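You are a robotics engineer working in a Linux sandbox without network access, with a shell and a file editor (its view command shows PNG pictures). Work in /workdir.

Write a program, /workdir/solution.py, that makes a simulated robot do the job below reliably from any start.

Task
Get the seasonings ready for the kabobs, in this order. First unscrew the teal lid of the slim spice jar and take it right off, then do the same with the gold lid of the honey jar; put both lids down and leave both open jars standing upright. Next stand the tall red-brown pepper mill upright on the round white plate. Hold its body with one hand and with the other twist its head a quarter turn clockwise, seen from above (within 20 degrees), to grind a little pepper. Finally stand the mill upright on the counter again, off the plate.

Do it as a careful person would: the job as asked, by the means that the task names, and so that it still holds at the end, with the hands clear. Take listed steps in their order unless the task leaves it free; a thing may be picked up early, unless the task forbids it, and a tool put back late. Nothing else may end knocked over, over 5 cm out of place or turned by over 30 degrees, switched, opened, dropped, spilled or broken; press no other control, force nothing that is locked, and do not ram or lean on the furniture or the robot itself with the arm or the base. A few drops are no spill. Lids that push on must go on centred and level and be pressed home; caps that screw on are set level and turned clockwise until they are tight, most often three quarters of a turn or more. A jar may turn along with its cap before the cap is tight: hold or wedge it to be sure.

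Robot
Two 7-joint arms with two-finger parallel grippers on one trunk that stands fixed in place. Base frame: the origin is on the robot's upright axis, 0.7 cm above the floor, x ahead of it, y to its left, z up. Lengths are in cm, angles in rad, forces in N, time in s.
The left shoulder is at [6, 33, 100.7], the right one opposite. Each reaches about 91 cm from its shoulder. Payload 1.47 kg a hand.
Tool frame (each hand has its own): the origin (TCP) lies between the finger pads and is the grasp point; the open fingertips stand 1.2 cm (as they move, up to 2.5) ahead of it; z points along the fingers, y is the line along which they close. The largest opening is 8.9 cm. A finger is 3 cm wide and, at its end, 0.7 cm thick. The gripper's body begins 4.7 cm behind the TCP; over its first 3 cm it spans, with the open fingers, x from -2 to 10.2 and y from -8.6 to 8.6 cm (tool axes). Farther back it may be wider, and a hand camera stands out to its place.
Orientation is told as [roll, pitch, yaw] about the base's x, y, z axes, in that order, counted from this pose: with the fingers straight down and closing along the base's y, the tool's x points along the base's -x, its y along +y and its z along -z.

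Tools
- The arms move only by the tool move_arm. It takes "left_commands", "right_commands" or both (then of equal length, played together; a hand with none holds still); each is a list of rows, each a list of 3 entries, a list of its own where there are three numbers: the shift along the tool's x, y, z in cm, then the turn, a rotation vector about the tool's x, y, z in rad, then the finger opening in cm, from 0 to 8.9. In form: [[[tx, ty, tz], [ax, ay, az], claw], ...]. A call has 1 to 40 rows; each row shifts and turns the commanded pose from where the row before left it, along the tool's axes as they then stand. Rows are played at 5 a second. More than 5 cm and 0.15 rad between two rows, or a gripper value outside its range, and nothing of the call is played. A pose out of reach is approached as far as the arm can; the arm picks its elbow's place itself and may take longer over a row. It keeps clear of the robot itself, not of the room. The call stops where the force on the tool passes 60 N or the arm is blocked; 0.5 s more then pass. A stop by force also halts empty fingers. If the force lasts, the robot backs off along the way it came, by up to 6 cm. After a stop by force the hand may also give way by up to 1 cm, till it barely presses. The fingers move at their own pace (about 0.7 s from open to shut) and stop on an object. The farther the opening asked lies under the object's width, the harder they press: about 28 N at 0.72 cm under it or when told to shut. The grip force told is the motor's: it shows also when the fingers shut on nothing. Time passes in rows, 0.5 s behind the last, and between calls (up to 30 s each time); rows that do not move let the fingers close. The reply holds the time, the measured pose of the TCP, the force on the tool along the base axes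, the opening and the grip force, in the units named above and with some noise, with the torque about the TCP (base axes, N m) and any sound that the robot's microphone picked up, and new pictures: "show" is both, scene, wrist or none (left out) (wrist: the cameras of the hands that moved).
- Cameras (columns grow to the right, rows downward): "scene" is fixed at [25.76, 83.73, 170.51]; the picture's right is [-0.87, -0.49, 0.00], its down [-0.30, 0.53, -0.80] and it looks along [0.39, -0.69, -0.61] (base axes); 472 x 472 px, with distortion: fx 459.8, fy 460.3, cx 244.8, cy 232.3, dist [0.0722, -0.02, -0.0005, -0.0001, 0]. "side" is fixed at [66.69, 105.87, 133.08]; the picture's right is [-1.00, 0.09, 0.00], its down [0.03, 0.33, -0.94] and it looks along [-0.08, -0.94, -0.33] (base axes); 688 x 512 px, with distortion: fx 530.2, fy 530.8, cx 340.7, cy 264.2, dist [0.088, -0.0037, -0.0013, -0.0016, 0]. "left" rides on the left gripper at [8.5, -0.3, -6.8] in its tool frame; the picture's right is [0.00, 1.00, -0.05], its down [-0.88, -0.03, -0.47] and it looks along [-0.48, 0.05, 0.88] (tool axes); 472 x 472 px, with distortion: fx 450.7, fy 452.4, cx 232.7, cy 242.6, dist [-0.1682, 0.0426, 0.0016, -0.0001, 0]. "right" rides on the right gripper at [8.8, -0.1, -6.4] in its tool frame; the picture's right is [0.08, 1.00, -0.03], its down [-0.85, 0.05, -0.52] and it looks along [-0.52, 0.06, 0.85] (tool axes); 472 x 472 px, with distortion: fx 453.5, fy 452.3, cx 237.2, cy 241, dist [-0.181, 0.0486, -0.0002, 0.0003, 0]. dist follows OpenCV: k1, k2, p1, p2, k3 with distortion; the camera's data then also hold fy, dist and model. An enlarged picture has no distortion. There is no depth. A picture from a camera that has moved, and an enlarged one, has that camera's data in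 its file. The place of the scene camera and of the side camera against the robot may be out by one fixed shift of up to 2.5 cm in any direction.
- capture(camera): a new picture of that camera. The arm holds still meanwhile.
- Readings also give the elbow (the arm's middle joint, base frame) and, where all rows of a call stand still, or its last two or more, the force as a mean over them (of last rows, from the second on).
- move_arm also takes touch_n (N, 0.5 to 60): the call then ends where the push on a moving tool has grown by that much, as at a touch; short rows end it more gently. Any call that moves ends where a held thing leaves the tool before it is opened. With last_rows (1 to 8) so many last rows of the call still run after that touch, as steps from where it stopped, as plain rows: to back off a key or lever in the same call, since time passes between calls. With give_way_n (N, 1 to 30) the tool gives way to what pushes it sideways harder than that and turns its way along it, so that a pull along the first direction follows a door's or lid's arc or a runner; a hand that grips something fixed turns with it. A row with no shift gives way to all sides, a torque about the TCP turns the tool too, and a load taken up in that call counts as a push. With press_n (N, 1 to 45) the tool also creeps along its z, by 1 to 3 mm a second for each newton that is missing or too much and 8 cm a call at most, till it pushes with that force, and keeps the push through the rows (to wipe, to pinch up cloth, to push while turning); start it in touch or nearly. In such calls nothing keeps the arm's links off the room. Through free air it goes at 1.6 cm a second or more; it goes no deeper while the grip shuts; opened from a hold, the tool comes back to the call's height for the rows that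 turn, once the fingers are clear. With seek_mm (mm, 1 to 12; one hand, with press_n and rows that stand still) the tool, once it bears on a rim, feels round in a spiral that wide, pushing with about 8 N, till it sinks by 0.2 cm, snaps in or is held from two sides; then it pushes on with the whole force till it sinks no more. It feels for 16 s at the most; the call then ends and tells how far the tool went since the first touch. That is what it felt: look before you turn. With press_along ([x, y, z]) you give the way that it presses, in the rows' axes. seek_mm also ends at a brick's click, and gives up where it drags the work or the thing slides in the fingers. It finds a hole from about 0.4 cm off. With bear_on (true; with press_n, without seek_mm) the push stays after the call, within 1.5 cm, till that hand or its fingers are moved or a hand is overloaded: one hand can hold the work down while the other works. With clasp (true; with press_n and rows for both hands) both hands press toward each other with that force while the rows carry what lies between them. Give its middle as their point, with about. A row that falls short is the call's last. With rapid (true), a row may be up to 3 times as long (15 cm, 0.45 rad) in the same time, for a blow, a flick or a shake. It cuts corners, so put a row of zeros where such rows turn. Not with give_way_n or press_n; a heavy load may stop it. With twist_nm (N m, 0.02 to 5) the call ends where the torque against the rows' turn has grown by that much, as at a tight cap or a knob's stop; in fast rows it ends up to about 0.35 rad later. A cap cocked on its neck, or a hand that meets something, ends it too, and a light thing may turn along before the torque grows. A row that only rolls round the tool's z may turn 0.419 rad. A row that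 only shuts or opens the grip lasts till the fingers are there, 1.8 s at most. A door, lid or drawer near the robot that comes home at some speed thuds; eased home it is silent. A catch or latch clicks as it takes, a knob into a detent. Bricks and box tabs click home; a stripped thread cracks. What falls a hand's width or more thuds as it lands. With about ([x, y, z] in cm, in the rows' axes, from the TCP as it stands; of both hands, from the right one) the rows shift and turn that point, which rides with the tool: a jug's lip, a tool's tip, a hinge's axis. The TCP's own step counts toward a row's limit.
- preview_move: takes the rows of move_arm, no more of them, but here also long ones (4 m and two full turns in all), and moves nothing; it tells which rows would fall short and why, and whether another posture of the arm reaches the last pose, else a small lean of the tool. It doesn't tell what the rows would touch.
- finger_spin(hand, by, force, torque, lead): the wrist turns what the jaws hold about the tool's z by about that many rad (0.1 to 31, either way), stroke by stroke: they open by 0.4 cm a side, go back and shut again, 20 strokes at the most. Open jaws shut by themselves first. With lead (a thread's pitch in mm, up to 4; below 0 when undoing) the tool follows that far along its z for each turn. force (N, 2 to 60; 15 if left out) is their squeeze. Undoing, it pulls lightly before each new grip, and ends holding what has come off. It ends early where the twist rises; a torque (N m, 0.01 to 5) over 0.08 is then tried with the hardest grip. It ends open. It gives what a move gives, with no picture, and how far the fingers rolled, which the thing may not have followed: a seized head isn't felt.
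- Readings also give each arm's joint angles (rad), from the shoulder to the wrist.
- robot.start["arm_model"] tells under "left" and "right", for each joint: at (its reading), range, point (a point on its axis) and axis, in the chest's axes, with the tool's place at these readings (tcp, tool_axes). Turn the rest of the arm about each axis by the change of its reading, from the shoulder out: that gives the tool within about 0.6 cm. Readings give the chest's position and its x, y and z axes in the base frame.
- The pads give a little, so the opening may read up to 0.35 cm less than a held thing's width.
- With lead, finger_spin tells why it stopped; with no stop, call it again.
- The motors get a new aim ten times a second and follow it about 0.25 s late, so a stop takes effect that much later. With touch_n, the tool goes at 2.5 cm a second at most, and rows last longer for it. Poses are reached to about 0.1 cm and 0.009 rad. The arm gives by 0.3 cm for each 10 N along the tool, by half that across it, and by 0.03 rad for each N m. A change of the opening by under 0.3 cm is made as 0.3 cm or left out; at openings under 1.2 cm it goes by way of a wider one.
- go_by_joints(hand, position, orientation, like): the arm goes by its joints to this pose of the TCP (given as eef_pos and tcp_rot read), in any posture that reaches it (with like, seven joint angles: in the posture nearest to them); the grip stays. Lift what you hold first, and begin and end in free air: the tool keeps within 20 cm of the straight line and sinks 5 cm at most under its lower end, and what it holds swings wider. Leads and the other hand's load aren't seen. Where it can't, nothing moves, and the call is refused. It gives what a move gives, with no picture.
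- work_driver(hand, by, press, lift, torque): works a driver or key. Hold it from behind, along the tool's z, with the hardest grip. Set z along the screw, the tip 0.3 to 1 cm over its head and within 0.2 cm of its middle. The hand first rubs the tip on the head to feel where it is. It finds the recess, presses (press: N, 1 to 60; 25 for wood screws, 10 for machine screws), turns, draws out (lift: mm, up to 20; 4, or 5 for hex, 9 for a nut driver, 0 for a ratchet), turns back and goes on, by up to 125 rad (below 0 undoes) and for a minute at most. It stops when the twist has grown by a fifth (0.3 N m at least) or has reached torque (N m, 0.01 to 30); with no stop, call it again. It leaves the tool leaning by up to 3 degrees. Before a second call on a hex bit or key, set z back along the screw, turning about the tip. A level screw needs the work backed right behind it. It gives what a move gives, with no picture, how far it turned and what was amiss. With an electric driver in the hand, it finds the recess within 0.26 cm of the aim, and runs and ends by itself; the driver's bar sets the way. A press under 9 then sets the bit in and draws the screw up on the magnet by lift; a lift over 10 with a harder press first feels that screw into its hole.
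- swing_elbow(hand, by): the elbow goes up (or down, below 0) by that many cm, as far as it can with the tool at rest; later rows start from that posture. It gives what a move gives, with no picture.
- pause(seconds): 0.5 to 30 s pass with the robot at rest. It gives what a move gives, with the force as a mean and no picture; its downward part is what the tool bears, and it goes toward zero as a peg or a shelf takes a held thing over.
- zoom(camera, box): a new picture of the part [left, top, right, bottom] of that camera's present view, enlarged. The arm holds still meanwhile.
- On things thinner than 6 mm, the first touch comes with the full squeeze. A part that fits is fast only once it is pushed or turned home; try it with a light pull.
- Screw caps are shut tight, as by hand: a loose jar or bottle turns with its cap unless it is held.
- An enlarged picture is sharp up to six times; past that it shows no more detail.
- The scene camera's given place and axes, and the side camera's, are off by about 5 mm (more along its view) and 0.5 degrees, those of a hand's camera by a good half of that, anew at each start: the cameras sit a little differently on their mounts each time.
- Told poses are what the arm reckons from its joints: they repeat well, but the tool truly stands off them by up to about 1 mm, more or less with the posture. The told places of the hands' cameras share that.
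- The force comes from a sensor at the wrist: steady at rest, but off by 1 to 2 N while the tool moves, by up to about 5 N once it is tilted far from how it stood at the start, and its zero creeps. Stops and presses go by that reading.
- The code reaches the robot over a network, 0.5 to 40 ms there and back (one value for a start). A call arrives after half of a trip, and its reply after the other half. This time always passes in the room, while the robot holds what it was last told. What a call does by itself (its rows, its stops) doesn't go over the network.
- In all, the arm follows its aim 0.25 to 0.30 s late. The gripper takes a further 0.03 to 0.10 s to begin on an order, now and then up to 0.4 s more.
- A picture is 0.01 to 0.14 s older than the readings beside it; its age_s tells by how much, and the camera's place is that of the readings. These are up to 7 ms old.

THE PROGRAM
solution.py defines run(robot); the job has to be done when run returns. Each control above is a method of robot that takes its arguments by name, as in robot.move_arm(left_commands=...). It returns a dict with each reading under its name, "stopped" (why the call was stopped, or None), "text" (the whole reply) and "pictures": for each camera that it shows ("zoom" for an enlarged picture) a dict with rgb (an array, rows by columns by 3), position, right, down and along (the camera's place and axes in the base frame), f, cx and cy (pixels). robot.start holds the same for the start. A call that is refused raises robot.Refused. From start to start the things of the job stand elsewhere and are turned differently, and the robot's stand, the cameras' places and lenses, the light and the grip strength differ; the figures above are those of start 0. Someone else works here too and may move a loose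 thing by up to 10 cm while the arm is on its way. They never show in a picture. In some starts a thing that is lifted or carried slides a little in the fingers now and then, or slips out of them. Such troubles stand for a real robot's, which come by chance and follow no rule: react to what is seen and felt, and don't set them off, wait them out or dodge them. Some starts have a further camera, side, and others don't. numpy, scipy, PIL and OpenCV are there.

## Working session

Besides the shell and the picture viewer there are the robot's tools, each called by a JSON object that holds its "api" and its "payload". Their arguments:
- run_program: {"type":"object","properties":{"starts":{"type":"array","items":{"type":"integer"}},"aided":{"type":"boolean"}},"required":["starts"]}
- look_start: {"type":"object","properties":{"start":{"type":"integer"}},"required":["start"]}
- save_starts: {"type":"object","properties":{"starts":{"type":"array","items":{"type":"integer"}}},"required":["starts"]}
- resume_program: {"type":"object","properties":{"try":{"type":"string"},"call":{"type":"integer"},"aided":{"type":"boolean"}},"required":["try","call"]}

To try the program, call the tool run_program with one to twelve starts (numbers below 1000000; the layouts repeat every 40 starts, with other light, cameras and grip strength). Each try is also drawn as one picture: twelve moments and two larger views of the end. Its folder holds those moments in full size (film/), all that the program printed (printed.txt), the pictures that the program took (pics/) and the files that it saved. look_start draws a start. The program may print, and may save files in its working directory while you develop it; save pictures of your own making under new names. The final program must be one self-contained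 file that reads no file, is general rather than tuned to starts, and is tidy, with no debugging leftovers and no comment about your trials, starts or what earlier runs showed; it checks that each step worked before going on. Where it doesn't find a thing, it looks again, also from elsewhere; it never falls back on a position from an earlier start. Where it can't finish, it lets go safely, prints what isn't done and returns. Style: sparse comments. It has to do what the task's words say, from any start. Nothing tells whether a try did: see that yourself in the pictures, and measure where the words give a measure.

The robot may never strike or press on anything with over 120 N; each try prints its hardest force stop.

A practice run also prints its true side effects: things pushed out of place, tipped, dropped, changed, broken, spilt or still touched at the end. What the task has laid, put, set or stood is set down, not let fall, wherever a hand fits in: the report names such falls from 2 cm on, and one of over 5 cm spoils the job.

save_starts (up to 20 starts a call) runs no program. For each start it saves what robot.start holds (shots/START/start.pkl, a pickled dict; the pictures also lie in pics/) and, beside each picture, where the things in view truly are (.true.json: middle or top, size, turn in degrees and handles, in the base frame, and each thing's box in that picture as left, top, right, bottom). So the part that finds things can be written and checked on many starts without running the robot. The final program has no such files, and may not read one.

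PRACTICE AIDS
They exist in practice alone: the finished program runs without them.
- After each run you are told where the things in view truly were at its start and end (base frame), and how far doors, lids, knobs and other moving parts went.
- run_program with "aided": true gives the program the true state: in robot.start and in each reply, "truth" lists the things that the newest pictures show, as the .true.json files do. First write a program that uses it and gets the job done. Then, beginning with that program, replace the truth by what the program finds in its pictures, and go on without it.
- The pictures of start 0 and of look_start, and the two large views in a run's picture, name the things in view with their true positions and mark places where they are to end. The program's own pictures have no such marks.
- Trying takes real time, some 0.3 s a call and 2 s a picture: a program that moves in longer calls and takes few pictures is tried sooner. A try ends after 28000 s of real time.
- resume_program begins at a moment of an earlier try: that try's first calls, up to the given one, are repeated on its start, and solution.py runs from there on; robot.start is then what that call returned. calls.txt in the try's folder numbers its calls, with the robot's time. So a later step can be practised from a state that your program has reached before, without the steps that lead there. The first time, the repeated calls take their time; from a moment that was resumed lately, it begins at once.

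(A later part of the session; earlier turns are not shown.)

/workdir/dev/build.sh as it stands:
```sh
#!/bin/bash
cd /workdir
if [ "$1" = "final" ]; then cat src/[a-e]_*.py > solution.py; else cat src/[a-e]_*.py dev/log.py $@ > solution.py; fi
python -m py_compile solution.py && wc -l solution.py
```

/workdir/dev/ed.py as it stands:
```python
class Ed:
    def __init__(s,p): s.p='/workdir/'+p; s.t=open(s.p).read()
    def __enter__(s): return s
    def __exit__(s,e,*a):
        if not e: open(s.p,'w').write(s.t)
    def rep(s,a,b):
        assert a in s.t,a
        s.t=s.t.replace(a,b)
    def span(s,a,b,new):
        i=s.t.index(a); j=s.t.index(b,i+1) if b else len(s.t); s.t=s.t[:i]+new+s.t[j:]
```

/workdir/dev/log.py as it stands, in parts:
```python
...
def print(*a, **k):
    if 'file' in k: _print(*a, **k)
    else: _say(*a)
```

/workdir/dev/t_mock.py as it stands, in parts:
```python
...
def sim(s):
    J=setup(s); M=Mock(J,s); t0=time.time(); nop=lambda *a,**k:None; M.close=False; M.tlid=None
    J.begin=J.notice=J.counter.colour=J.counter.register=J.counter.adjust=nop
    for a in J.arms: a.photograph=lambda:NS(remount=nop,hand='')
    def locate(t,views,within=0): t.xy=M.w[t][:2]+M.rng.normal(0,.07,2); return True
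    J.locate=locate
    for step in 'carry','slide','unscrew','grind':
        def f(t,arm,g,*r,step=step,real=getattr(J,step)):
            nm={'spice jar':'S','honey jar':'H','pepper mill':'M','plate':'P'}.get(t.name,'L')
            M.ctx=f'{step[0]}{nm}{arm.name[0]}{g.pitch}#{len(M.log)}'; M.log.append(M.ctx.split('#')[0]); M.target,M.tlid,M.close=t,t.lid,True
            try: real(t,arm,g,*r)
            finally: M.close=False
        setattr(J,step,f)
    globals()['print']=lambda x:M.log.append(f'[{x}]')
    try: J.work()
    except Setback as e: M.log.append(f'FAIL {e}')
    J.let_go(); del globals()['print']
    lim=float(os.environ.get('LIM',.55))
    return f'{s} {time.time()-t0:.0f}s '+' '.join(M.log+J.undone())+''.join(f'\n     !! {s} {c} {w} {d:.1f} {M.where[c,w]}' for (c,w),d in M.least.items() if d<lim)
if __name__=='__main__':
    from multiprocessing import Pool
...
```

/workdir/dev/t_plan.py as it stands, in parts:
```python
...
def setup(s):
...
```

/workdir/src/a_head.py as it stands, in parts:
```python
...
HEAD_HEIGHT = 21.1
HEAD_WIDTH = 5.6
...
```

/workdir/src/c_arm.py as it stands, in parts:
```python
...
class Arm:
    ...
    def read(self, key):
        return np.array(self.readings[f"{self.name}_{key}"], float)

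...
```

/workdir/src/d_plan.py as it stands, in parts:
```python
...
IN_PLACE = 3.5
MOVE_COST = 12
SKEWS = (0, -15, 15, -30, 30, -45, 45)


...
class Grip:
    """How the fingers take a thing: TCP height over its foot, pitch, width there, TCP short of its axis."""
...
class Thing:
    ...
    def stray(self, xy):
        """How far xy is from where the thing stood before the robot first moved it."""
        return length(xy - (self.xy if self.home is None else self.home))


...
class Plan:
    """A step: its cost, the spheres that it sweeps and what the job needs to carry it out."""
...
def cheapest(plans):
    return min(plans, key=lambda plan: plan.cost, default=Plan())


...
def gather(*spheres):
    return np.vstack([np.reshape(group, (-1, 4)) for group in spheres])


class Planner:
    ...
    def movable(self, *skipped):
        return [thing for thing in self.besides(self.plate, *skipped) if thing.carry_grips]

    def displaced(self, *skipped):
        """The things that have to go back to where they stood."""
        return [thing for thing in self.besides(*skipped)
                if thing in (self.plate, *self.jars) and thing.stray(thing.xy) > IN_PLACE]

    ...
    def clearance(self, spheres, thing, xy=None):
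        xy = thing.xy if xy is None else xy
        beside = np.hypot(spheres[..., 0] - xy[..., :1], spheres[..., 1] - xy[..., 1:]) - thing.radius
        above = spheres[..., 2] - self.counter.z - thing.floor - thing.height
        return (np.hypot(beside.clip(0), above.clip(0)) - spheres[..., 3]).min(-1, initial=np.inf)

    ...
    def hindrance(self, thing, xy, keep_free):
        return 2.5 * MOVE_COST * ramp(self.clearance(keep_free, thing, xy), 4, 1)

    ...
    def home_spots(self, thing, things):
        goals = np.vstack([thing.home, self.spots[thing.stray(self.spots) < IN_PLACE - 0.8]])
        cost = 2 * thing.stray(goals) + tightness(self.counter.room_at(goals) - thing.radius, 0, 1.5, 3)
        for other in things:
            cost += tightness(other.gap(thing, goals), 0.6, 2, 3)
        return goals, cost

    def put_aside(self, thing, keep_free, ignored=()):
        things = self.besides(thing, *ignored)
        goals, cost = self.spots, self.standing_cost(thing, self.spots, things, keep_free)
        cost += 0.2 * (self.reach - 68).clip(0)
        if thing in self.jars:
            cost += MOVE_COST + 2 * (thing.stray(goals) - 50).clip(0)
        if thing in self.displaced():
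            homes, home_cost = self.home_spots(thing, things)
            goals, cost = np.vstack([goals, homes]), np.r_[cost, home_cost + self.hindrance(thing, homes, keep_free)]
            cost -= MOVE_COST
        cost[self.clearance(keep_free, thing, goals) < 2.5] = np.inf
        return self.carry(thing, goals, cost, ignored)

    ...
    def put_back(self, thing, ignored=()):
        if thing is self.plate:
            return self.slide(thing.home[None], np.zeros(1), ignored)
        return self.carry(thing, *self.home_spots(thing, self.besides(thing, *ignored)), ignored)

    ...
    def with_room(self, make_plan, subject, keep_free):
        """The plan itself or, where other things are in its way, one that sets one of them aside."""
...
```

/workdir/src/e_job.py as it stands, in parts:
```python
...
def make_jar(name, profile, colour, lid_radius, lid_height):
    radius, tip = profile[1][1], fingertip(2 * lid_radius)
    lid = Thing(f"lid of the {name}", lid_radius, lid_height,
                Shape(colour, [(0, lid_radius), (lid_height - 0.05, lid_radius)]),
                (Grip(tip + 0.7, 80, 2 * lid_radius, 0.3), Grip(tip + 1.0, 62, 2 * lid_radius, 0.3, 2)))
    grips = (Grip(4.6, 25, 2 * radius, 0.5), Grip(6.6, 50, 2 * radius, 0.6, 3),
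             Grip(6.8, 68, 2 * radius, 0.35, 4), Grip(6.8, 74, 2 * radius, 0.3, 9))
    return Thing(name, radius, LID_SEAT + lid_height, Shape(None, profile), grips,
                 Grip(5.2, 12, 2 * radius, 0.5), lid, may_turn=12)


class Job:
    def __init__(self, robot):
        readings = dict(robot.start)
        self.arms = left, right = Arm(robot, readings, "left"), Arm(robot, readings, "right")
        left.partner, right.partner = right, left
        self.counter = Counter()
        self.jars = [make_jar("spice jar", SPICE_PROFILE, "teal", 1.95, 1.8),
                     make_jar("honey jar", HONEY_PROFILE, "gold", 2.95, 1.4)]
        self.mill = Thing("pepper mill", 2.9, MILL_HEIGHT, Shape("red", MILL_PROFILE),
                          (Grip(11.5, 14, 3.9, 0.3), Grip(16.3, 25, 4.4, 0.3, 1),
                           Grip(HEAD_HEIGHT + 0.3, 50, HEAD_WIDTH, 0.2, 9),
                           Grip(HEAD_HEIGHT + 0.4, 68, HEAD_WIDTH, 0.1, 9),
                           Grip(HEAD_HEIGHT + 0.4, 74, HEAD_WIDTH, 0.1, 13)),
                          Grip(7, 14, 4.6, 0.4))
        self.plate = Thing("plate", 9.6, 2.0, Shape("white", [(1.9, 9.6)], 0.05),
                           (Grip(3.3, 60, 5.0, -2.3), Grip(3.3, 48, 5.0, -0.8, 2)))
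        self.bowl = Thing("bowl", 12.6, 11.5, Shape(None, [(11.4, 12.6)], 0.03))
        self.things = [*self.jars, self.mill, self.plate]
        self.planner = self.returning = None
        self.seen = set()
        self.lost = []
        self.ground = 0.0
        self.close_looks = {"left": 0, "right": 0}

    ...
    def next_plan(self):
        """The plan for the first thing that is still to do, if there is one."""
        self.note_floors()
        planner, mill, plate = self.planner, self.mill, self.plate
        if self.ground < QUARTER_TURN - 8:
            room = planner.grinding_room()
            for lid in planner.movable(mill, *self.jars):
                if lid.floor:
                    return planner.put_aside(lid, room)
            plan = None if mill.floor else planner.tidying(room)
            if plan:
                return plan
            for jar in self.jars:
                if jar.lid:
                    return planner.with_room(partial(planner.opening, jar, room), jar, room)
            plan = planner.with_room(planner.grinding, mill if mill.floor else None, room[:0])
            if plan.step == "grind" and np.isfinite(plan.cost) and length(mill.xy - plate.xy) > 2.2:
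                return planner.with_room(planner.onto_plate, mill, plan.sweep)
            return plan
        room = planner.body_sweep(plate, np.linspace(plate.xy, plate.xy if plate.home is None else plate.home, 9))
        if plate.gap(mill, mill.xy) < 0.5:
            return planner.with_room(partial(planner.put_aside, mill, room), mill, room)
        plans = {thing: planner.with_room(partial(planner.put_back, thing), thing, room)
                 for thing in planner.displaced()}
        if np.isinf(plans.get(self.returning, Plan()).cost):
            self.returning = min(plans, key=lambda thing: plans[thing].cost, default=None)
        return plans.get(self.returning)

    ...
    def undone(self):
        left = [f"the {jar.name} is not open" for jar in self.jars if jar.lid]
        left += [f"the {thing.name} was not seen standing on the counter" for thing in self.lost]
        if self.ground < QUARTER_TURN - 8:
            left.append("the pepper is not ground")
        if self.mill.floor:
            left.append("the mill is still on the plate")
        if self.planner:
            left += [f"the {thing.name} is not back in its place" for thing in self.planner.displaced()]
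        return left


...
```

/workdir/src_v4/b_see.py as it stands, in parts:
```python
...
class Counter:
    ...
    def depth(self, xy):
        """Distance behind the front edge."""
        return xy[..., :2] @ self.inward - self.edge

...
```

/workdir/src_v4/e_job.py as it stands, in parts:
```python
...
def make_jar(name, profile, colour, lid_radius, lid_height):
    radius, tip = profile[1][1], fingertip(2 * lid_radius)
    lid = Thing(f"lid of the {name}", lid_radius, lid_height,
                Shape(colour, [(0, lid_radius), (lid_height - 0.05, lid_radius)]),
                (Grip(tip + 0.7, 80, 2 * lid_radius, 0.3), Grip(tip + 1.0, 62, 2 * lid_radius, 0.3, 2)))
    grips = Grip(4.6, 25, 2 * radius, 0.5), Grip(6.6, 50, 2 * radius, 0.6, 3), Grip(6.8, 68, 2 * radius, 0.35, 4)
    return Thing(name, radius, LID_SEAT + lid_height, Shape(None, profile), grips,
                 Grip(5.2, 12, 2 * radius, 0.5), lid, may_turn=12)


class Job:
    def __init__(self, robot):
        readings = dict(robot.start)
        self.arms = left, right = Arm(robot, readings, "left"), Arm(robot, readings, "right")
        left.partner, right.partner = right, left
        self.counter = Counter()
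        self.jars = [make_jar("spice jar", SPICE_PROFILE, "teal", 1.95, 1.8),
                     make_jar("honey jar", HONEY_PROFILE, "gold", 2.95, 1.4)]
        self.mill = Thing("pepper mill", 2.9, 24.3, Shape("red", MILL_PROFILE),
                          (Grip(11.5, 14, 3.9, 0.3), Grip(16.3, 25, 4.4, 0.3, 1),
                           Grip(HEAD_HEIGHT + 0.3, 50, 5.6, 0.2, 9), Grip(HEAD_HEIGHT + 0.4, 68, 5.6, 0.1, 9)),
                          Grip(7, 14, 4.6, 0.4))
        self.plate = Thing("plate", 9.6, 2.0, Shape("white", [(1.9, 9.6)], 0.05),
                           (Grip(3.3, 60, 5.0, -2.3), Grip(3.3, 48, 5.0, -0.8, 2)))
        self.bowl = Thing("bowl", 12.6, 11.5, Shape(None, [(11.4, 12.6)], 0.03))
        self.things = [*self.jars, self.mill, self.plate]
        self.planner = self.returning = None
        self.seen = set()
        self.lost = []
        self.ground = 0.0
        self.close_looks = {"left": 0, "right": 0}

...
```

```bash
for i in $(seq 50); do [ $(grep -c '^[0-9]' /tmp/m4.txt) -ge 316 ] && break; sleep 10; done; grep -E '!!|\[[A-Z]|FAIL|not |Error' /tmp/m4.txt | grep -v 'reach 0' | cut -c1-260; grep -c '^[0-9]' /tmp/m4.txt; grep -o 'c[A-Z][rl]74' /tmp/m4.txt | sort | uniq -c; awk '/^[0-9]/{print NF-2}' /tmp/m4.txt | sort -n | uniq -c | tr '\n' ';'; grep '^[0-9]' /tmp/m4.txt | head -40
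cd /workdir; PYTHONPATH=dev python - <<'E'
from ed import Ed
with Ed('src/e_job.py') as e:
    e.rep('''0.1, 9),
                           Grip(HEAD_HEIGHT + 0.4, 74, HEAD_WIDTH, 0.1, 13)),''','''0.1, 9)),''')
    e.rep('''    grips = (Grip(4.6, 25, 2 * radius, 0.5), Grip(6.6, 50, 2 * radius, 0.6, 3),
             Grip(6.8, 68, 2 * radius, 0.35, 4), Grip(6.8, 74, 2 * radius, 0.3, 9))
''','''    grips = Grip(4.6, 25, 2 * radius, 0.5), Grip(6.6, 50, 2 * radius, 0.6, 3), Grip(6.8, 68, 2 * radius, 0.35, 4)
''')
    e.rep('''        if self.planner:
            left += [f"the {thing.name} is not back in its place" for thing in self.planner.displaced()]
        return left
''','''        astray = [thing for thing in (*self.jars, self.plate)
                  if thing.home is not None and thing.stray(thing.xy) > IN_PLACE + 1]
        return left + [f"the {thing.name} is not back in its place" for thing in astray]
''')
E
dev/build.sh final
```

```text
1685 15s uSr12 cMr14 cHr25 uHr12 cHr25 sPl60 cMr25 gMr14 cMl25 the plate is not back in its place
     !! 2342 cSr68#0 hand-honey jar 0.3 carry take move [ 41.7 -43.9 102.3 -63.9  68. ]right
316
      6 5;      7 6;     27 7;     15 8;     91 9;     46 10;     85 11;     20 12;      5 13;     10 14;      2 15;      2 17;0 12s cSr25 uSr12 cHr25 uHl12 cSr25 cHr25 sPl60 cMr25 gMr14 cMl25 sPl60
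1 10s uSr12 uHr12 cSl50 sPl60 cMr25 gMr14 cMl14 sPl60 cSl25
2 14s cSl25 uSr12 cSl25 cMr14 uHl12 sPl60 cMr14 gMr14 cMl14 sPl60
3 14s cSl50 uSl12 cHl25 cHl25 uHl12 cSl68 sPl60 cMr25 gMr14 cMl14 cHr25 sPl60
4 13s cSl25 uSl12 cSl25 cHr25 uHl12 cHr25 sPl60 cMl14 gMr14 cMr14 sPl60
5 17s cSl50 uSr12 cMr14 cHr25 uHr12 cSl50 cHr25 cMl25 gMr14 cMl14
6 18s cSr25 uSr12 cHr68 uHr12 sPl60 cMl25 gMr14 cMr25 cHr25 sPl60 cSr25
7 13s uSr12 cHr25 uHr12 cHr25 sPl60 cMr14 gMr14 cMl14 sPl60
8 14s cSl25 uSr12 cSl25 cHl25 uHl12 cHl25 sPl60 cMl14 gMr14 cMl14 sPl60
9 10s cSr68 uSl12 cSr68 uHl12 cMr68 gMl14 cMl14
10 25s cSl25 uSr12 cHl68 uHr12 sPl60 cMr25 gMr14 cMr25 sPl60 cSl25 cHl25
11 12s cSr68 uSr12 cSr68 uHl12 cHl25 cMl14 gMr14 cMl14 cHr25
12 16s cSl25 uSl12 cSr25 cHl25 uHl12 cHl25 sPl60 cMr25 gMr14 cMl14 sPl60 cSr25
13 10s cSr25 uSr12 cSr25 uHl12 cMr25 gMr14 cMr14
14 14s cSl25 uSl12 cSl68 cHl25 uHl12 cHl25 sPl60 cMr14 gMr14 cMl14 sPl60
15 11s cSl25 uSr12 cSl25 uHl12 sPl60 cMr25 gMr14 cMr14 sPl60
16 19s cSl25 uSr12 cSr25 cHl50 uHr12 cHl50 sPl60 cMr14 gMr14 cMr14 sPl60
17 11s uSr12 cHr25 uHl12 cHr25 sPl60 cMl25 gMr14 cMl14 sPl60
18 17s cSr25 uSl12 cHl25 uHr12 cHl25 sPl60 cMr14 gMr14 cMr14 sPl60 cMl14 cSr25
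19 14s cSr25 uSr12 cHr25 uHl12 cSr25 cMr25 gMr14 cMl14 cHr25
20 14s cSr25 uSl12 cHl25 uHl12 cSl68 sPl60 cMr25 gMr14 cMl14 cHr25 sPl60
21 13s cSl68 uSl12 cSl68 cHl25 uHr12 sPl60 cMl25 gMr14 cMr25 sPl60
22 12s cSr68 uSl12 cSr68 uHl12 sPr60 cMr68 gMl14 cMl14 sPr60
23 23s cMr14 cSl68 uSl12 cSl68 cHl25 uHr12 sPl60 cLr62 cHr25 cMr14 gMr14 cMl14 sPl60 cHr25
24 16s cSr25 uSl12 uHr12 sPl60 cMr25 gMr14 cMl25 sPl60 cSr25
25 28s cSl25 uSl12 cSl25 cMr14 cHl25 uHl12 sPl60 cHr25 cMr14 gMr14 cMl14 sPl60 cSl25 cHl25
26 11s cSl25 uSr12 cSl25 uHl12 sPl60 cMr25 gMr14 cMr14 sPl60
27 9s cSl25 uSr12 uHl12 cMl25 gMr14 cMl14
28 13s cMr14 cSr68 uSl12 cSr68 uHl12 cMr25 gMr14 cMl14
29 12s cSl68 uSl12 uHr12 sPl60 cMr25 gMr14 cMl14 sPl60 cSl50
30 15s cSl25 uSr12 cSl25 cHr25 uHl12 cHr25 sPl60 cMr14 gMr14 cMl14
31 16s cSl25 uSr12 cSl25 cHl25 uHl12 cHl25 sPl60 cMr14 gMr14 cMl14 sPl60
32 11s uSr12 cHr25 uHl12 sPl60 cMr25 gMr14 cMl14 sPl60
33 22s cSr25 uSr12 cHr25 uHr12 sPl60 cMr25 gMr14 cMl25 cHr25 sPl60 cSr25
34 13s uSr12 cHr25 uHl12 cHr25 sPl60 cMr14 gMr14 cMr14 sPl60
35 15s uSr12 uHr12 cSl25 sPl60 cMl25 gMr14 cMl14 sPl60 cMl25 cSl50
36 20s cSl25 uSr12 cHl68 uHl12 sPl60 cMr25 gMr14 cMl14 sPl60 cSl25 cHr25
37 32s cMr14 cSl68 uSr12 uHr12 sPl60 cMr25 gMr14 cMr25 sPl60 cHl50 cSr25 cSr25 cHl50 cHl50 cSr25 cMr14 cHl68
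38 11s cSr68 uSl12 uHl12 cMr68 gMl14 cMl14
39 16s cSl25 uSr12 cSl25 cHl25 uHl12 sPl60 cMr25 gMr14 cMr14 cHr25 sPl60
1546 solution.py
```

```bash
cd /workdir && export OMP_NUM_THREADS=1 OPENBLAS_NUM_THREADS=1; grep '^37 ' /tmp/m0.txt /tmp/m1.txt /tmp/m2.txt; awk '/^[0-9]/ && NF>15' /tmp/m4.txt; cat > /tmp/dbg2.py <<'E'
import sys
code=open('dev/t_mock.py').read().split("if __name__")[0].replace("    lim=float","    globals()['JJ']=J\n    lim=float").replace("M.log.append(M.ctx.split('#')[0]);","M.log.append(M.ctx.split('#')[0]+(str(np.reshape(r[1],(-1,2))[-1].round()) if step in 'carryslide' else '')); dump(J,M.log[-1]);")
exec(code)
def dump(J,w):
    P=J.planner
    if J.ground>50:
        sys.stdout.write(' '.join(f'{t.name[:1]+t.name[11:12]}{t.xy.round().astype(int)}t{t.turned:.0f}' for t in J.things if t is not J.bowl)+' | '+' '.join(f'{t.name[0]}:{P.put_back(t).cost:.0f}/{P.put_back(t,P.movable(t)).cost:.0f}/'+','.join(f'{o.name[:1]+o.name[11:12]}{P.put_back(t,[o]).cost:.0f}' for o in P.movable(t)) for t in P.displaced())+' -> '+w+'\n')
s=int(sys.argv[1]); J0=setup(s); print([(t.name,t.xy.round(1).tolist(),round(J0.counter.depth(t.xy))) for t in J0.things])
print(sim(s)[:700])
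E
python /tmp/dbg2.py 37
```

```text
/tmp/m0.txt:37 11s cMr14 cSl68 uSr12 uHr12 sPl60 cMr25 gMr14 cMr25 sPl60 cMl25 cSl68
/tmp/m1.txt:37 15s cMr14 cSl68 uSr12 uHr12 sPl60 cMr25 gMr14 cMr25 sPl60 cMl25 cSl68
/tmp/m2.txt:37 18s cMr14 cSl68 uSr12 uHr12 sPl60 cMr25 gMr14 cMr25 sPl60 cMl25 cSl68
23 23s cMr14 cSl68 uSl12 cSl68 cHl25 uHr12 sPl60 cLr62 cHr25 cMr14 gMr14 cMl14 sPl60 cHr25
25 28s cSl25 uSl12 cSl25 cMr14 cHl25 uHl12 sPl60 cHr25 cMr14 gMr14 cMl14 sPl60 cSl25 cHl25
37 32s cMr14 cSl68 uSr12 uHr12 sPl60 cMr25 gMr14 cMr25 sPl60 cHl50 cSr25 cSr25 cHl50 cHl50 cSr25 cMr14 cHl68
1545 26s cSl68 uSl12 uHr12 cHl25 sPl60 cSl68 cHl25 cMl14 gMr14 cMl14 cSl50 sPl60 cHl25 cSl68
1557 36s cMr14 cSl68 uSl12 cHr25 uHr12 cHr25 sPl60 cMr25 gMr14 cMr25 sPl60 cLl80 cMr25 cSl68
1597 30s uSr12 cHl25 uHr12 cSl25 sPl60 cMl25 gMr14 cSr25 cMr14 cHl25 sPl60 cLl80 cMr14 cSl68
1625 32s cSl25 uSr12 cHl25 uHr12 cHl50 sPl60 cMl25 gMr14 cMl14 sPl60 cSl25 cSl25 cMl25 cHl50 cSl25
1658 25s uSr12 cMr14 cHl25 uHr12 cSl68 cHl25 sPl60 cMr14 gMr14 cMr14 sPl60 cLr62 cLl62 cMl14 cSl68
1662 28s cSr68 uSl12 cSr68 cHl25 uHl12 cLr80 cSr68 cHl25 cMl14 gMl14 cMl14 cSr50 cMl14 cHl50
1663 26s cMr14 cSl68 uSl12 cSl68 uHr12 sPl60 cLr62 cLr62 cHr25 cMr14 gMr14 cMl14 cHr25 sPl60
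1677 24s cMr14 cSl50 uSl12 cHr25 uHr12 cHr25 sPl60 cMr25 gMr14 cMr25 sPl60 cHr25 cSr25 cHl25
1685 15s uSr12 cMr14 cHr25 uHr12 cHr25 sPl60 cMr25 gMr14 cMl25 the plate is not back in its place
1705 26s cSl25 uSl12 cHl25 uHr12 cHl25 sPl60 cSl50 cMl14 gMr14 cMl14 cSl50 sPl60 cHl25 cSl50
1717 25s cMr14 cSl68 uSl12 cHr25 uHr12 cHr25 sPl60 cMr25 gMr14 cMl14 sPl60 cHl25 cSr25 cHl68
[('spice jar', [59.1, 29.0], 10), ('honey jar', [53.9, 16.0], 4), ('pepper mill', [63.4, -5.1], 11), ('plate', [60.7, 57.1], 14), ('bowl', [90.8, -2.5], 39)]
s[61  5]t-12 h[54 16]t0 p[59 33]t26 p[58 33]t0 ls[69 12]t0 lh[72 20]t0 | s:inf/inf/hinf,pinf,lsinf,lhinf p:inf/18/sinf,hinf,p18,lsinf,lhinf -> cMr25[64. 18.]
s[61  5]t-12 h[54 16]t0 p[64 18]t15 p[59 33]t0 ls[69 12]t0 lh[72 20]t0 | s:inf/inf/hinf,pinf,lsinf,lhinf p:18/18/s18,h18,p18,ls18,lh18 -> sPl60[61. 57.]
s[61  6]t-12 h[54 16]t0 p[64 18]t15 p[61 57]t0 ls[68 12]t0 lh[72 20]t0 | s:inf/15/h19,p22,lsinf,lhinf -> cHl50[66. 38.]
s[61  5]t-12 h[66 38]t12 p[64 18]t15 p[61 57]t0 ls[69 12]t0 lh[72 20]t0 | s:19/15/h19,p15,ls19,lh19 h:20/19/s20,p19,ls20,lh20 -> cSr25[59. 29.]
s[59 29]t3 h[66 38]t12 p[64 18]t15 p[61 57]t0 ls[69 12]t0 lh[72 20]t0 | h:inf/19/s20,p30,lsinf,lhinf -> cSr25[61.  1.]
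s[61  1]t-12 h[66 38]t12 p[64 18]t15 p[61 57]t0 ls[69 12]t0 lh[72 20]t0 | s:19/15/h19,p15,ls19,lh19 h:20/19/s20,p19,ls20,lh20 -> cHl50[54. 16.]
s[61  2]t-12 h[54 16]t-12 p[64 18]t15 p[61 57]t0 ls[69 12]t0 lh[72 20]t0 | s:inf/15/h19,p23,lsinf,lhinf -> cHl50[66. 38.]
s[61  2]t-12 h[66 38]t12 p[64 18]t15 p[61 57]t0 ls[68 12]t0 lh[72 20]t0 | s:19/15/h19,p15,ls19,lh19 h:20/19/s20,p19,ls20,lh20 -> cSr25[59. 29.]
s[59 29]t5 h[66 38]t12 p[64 18]t15 p[61 57]t0 ls[69 12]t0 lh[72 20]t0 | h:inf/19/s20,p30,lsinf,lhinf -> cMr14[62. -1.]
s[59 29]t5 h[66 38]t12 p[62 -1]t4 p[61 57]t0 ls[68 12]t0 lh[72 20]t0 | h:30/19/s19,p30,ls30,lh22 -> cHl68[54. 16.]
37 38s cMr14[ 66. -10.] cSl68[61.  5.] uSr12 uHr12 sPl60[59. 33.] cMr25[58. 33.] gMr14 cMr25[64. 18.] sPl60[61. 57.] cHl50[66. 38.] cSr25[59. 29.] cSr25[61.  1.] cHl50[54. 16.] cHl50[66. 38.] cSr25[59. 29.] cMr14[62. -1.] cHl68[54. 16.]
```

```bash
cd /workdir && export OMP_NUM_THREADS=1 OPENBLAS_NUM_THREADS=1; PYTHONPATH=dev python - <<'E'
from ed import Ed
with Ed('src/d_plan.py') as e:
    e.span('''        if thing in self.jars:
            cost += MOVE_COST + 2''','''        cost[self.clearance(keep_free''','''        if thing in self.jars:
            cost += 2 * (thing.stray(goals) - 50).clip(0) + 2 * MOVE_COST * (thing not in self.displaced())
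        if thing in self.displaced():
            homes, home_cost = self.home_spots(thing, things)
            home_cost += self.hindrance(thing, homes, keep_free) - MOVE_COST
            goals, cost = np.vstack([goals, homes]), np.r_[cost, home_cost]
''')
with Ed('src/e_job.py') as e:
    e.rep('''            return planner.with_room(partial(planner.put_aside, mill, room), mill, room)
''','''            ways_back = [planner.put_back(jar, (mill, plate)).sweep for jar in planner.displaced(plate)]
            for_good = planner.put_aside(mill, gather(room, *ways_back))
            for_good.cost -= MOVE_COST
            return cheapest([planner.with_room(partial(planner.put_aside, mill, room), mill, room), for_good])
''')
E
sed -n '/def put_aside/,/def put_back/p' src/d_plan.py
LIM=0.3 nohup python dev/t_mock.py "list(range(0,40))+[203,437,537,438,502,1545,1557,1597,1625,1658,1662,1663,1677,1705,1717]+list(range(3000,3200))" > /tmp/m5.txt 2>&1 &
sleep 560; awk '/^[0-9]/ && NF>14' /tmp/m5.txt;  grep -E '!!|\[[A-Z]|FAIL|not |Error' /tmp/m5.txt | grep -v 'reach 0' | cut -c1-260; grep -c '^[0-9]' /tmp/m5.txt
```

```text
    def put_aside(self, thing, keep_free, ignored=()):
        things = self.besides(thing, *ignored)
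        goals, cost = self.spots, self.standing_cost(thing, self.spots, things, keep_free)
        cost += 0.2 * (self.reach - 68).clip(0)
        if thing in self.jars:
            cost += 2 * (thing.stray(goals) - 50).clip(0) + 2 * MOVE_COST * (thing not in self.displaced())
        if thing in self.displaced():
            homes, home_cost = self.home_spots(thing, things)
            home_cost += self.hindrance(thing, homes, keep_free) - MOVE_COST
            goals, cost = np.vstack([goals, homes]), np.r_[cost, home_cost]
        cost[self.clearance(keep_free, thing, goals) < 2.5] = np.inf
        return self.carry(thing, goals, cost, ignored)

    def relay(self, thing, keep_free):
        """A last resort: takes a thing to where it can be gripped in other ways, toward the middle if possible."""
        cost = self.standing_cost(thing, self.spots, self.besides(thing), keep_free) + 5 * MOVE_COST
        cost += 0.4 * abs(self.spots[:, 1]) + tightness(self.reach, 46, 56, 10)
        cost[length(self.spots - thing.xy) < 6] = np.inf
        return self.carry(thing, self.spots, cost)

    def put_back(self, thing, ignored=()):
23 26s cMr14 cSl68 uSl12 cSl68 cHl25 uHr12 sPl60 cLr62 cLr62 cSl68 cMr25 gMr14 cMl25 sPl60 cSl68
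25 28s cSl25 uSl12 cSl25 cMr14 cHl25 uHl12 sPl60 cHr25 cMr14 gMr14 cMl14 sPl60 cSl25 cHl25
1545 23s cSl68 uSl12 uHr12 cHl25 sPl60 cSl68 cHl25 cMl14 gMr14 cMl14 cSl50 sPl60 cHl25 cSl68
1625 30s cSl25 uSr12 cHl25 uHr12 cHl50 sPl60 cMl25 gMr14 cMl14 sPl60 cSl25 cSl25 cMl25 cHl50 cSl25
1662 22s cSr68 uSl12 cSr68 cHl25 uHl12 cLr80 cSr68 cHl25 cMl14 gMl14 cMr14 cSr50 cHl50
1663 24s cMr14 cSl68 uSl12 cSl68 uHr12 sPl60 cLr62 cLr62 cHr25 cMr14 gMr14 cMl14 cHr25 sPl60
1705 26s cSl25 uSl12 cHl25 uHr12 cHl25 sPl60 cSl50 cMl14 gMr14 cMl14 cSl50 sPl60 cHl25 cSl50
65
```

```bash
cd /workdir; dev/build.sh final; for i in $(seq 56); do [ $(grep -c '^[0-9]' /tmp/m5.txt) -ge 255 ] && break; sleep 10; done; grep -E '!!|\[[A-Z]|FAIL|not |Error' /tmp/m5.txt | grep -v 'reach 0' | cut -c1-260; grep -c '^[0-9]' /tmp/m5.txt; pgrep -fa dev/t_mock.py | head -3 | cut -c1-80
```

```text
1549 solution.py
3083 43s cSl68 uSl12 cHl25 uHl12 sPl60 cSl68 cMr25 gMr14 cMl14 cHl25 cHl25 cHl25 cHl25 cHl25 cHl25 cHl25 cHl25 cHl25 cHl25 cHl25 cHl25 cHl25 cHl25 cHl25 cHl25 cHl25 cHl25 cHl25 cHl25 cHl25 cHl25 cHl25 cHl25 cHl25 cHl25 cHl25 cHl25 cHl25 cHl25 cHl25 cHl25 cHl25
185
```

```bash
cd /workdir; export OMP_NUM_THREADS=1 OPENBLAS_NUM_THREADS=1; timeout 200 python -u /tmp/dbg2.py 3083 2>&1 | head -6 | cut -c1-330; for i in $(seq 36); do [ $(grep -c '^[0-9]' /tmp/m5.txt) -ge 255 ] && break; sleep 10; done; grep -E '!!|\[[A-Z]|FAIL|not |Error' /tmp/m5.txt | grep -v 'reach 0' | cut -c1-160; grep -c '^[0-9]' /tmp/m5.txt
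```

```text
[('spice jar', [79.0, 26.1], 22), ('honey jar', [64.9, 12.7], 9), ('pepper mill', [74.2, -28.1], 21), ('plate', [66.8, 52.7], 8), ('bowl', [92.9, -14.5], 39)]
s[79 26]t12 h[63 -2]t-12 p[67 23]t39 p[67 23]t0 ls[ 61 -22]t0 lh[73 -3]t0 | h:inf/inf/sinf,pinf,lsinf,lhinf p:inf/19/sinf,hinf,pinf,lsinf,lhinf -> cMl14[76.  9.]
s[79 26]t12 h[63 -2]t-12 p[76  9]t29 p[67 23]t0 ls[ 61 -22]t0 lh[73 -3]t0 | h:inf/inf/sinf,pinf,lsinf,lhinf p:inf/19/s19,hinf,pinf,lsinf,lhinf -> cHl25[61.  4.]
s[79 26]t12 h[61  4]t-8 p[76  9]t29 p[66 24]t0 ls[ 61 -22]t0 lh[73 -3]t0 | h:inf/inf/sinf,pinf,lsinf,lhinf p:inf/19/s19,hinf,pinf,lsinf,lhinf -> cHl25[63. -2.]
s[79 26]t12 h[63 -2]t-12 p[76  9]t29 p[66 23]t0 ls[ 61 -22]t0 lh[73 -3]t0 | h:inf/inf/sinf,pinf,lsinf,lhinf p:inf/19/s19,hinf,pinf,lsinf,lhinf -> cHl25[63.  4.]
s[79 26]t12 h[63  4]t-7 p[76  9]t29 p[67 23]t0 ls[ 61 -22]t0 lh[73 -3]t0 | h:inf/inf/sinf,pinf,lsinf,lhinf p:inf/19/s19,hinf,pinf,lsinf,lhinf -> cHl25[61. -2.]
3083 43s cSl68 uSl12 cHl25 uHl12 sPl60 cSl68 cMr25 gMr14 cMl14 cHl25 cHl25 cHl25 cHl25 cHl25 cHl25 cHl25 cHl25 cHl25 cHl25 cHl25 cHl25 cHl25 cHl25 cHl25 cHl25 c
     !! 3134 uHl12#4 hand-pepper mill 0.1 travel rise move [ 65.1 -22.5 108.8 -59.8  88.2]right
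     !! 3147 uHl12#1 hand-pepper mill 0.3 travel rise move [ 61.4 -16.7 110.3 -42.5  90. ]right
238
```

```bash
cd /workdir && export OMP_NUM_THREADS=1 OPENBLAS_NUM_THREADS=1; PYTHONPATH=dev python - <<'E'
from ed import Ed
with Ed('src/d_plan.py') as e:
    e.rep("MOVE_COST = 12\n","MOVE_COST = 12\nLAST_RESORT_COST = 500\n")
    e.rep("keep_free) + 5 * MOVE_COST","keep_free) + LAST_RESORT_COST")
    e.rep('"""A last resort: takes a thing','"""Takes a thing')
with Ed('src/e_job.py') as e:
    e.rep("if np.isinf(plans.get(self.returning, Plan()).cost):","if plans.get(self.returning, Plan()).cost > LAST_RESORT_COST:")
E
for i in $(seq 20); do [ $(grep -c '^[0-9]' /tmp/m5.txt) -ge 255 ] && break; sleep 10; done; grep -E '!!|\[[A-Z]|FAIL|not |Error' /tmp/m5.txt | grep -v 'reach 0' | cut -c1-120; grep -c '^[0-9]' /tmp/m5.txt
LIM=0.3 python dev/t_mock.py "[3083,438,502,37]" | cut -c1-250; dev/build.sh final; awk 'length>120' solution.py
```

```text
3083 43s cSl68 uSl12 cHl25 uHl12 sPl60 cSl68 cMr25 gMr14 cMl14 cHl25 cHl25 cHl25 cHl25 cHl25 cHl25 cHl25 cHl25 cHl25 cHl
     !! 3134 uHl12#4 hand-pepper mill 0.1 travel rise move [ 65.1 -22.5 108.8 -59.8  88.2]right
     !! 3147 uHl12#1 hand-pepper mill 0.3 travel rise move [ 61.4 -16.7 110.3 -42.5  90. ]right
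255
3083 17s cSl68 uSl12 cHl25 uHl12 sPl60 cSl68 cMr25 gMr14 cMl14 cSl50 sPl60 cHl25 cSl50
438 12s cSr68 uSl12 cSr68 uHl12 cMr68 cMl14 gMl14 cMl14
502 13s cSr68 uSl12 cSr68 uHl12 sPr60 cMr68 cMr25 gMl14 cMr25 sPr60
37 17s cMr14 cSl68 uSr12 uHr12 sPl60 cMr25 gMr14 cMr25 sPl60 cSl68
1550 solution.py
```

```bash
cd /workdir && ls && wc -l solution.py && cat src/[a-e]_*.py | diff - solution.py && echo same; ls -d */ | head -30; ls runs 2>/dev/null | tail -5
```

```text
__pycache__
dev
pics
runs
shots
solution.py
src
src_v1
src_v2
src_v3
src_v4
start0
tab.py
1550 solution.py
same
__pycache__/
dev/
pics/
runs/
shots/
src/
src_v1/
src_v2/
src_v3/
src_v4/
start0/
025_start1007
025_start1020
026_start1020
027_start1020
028_start1007
```

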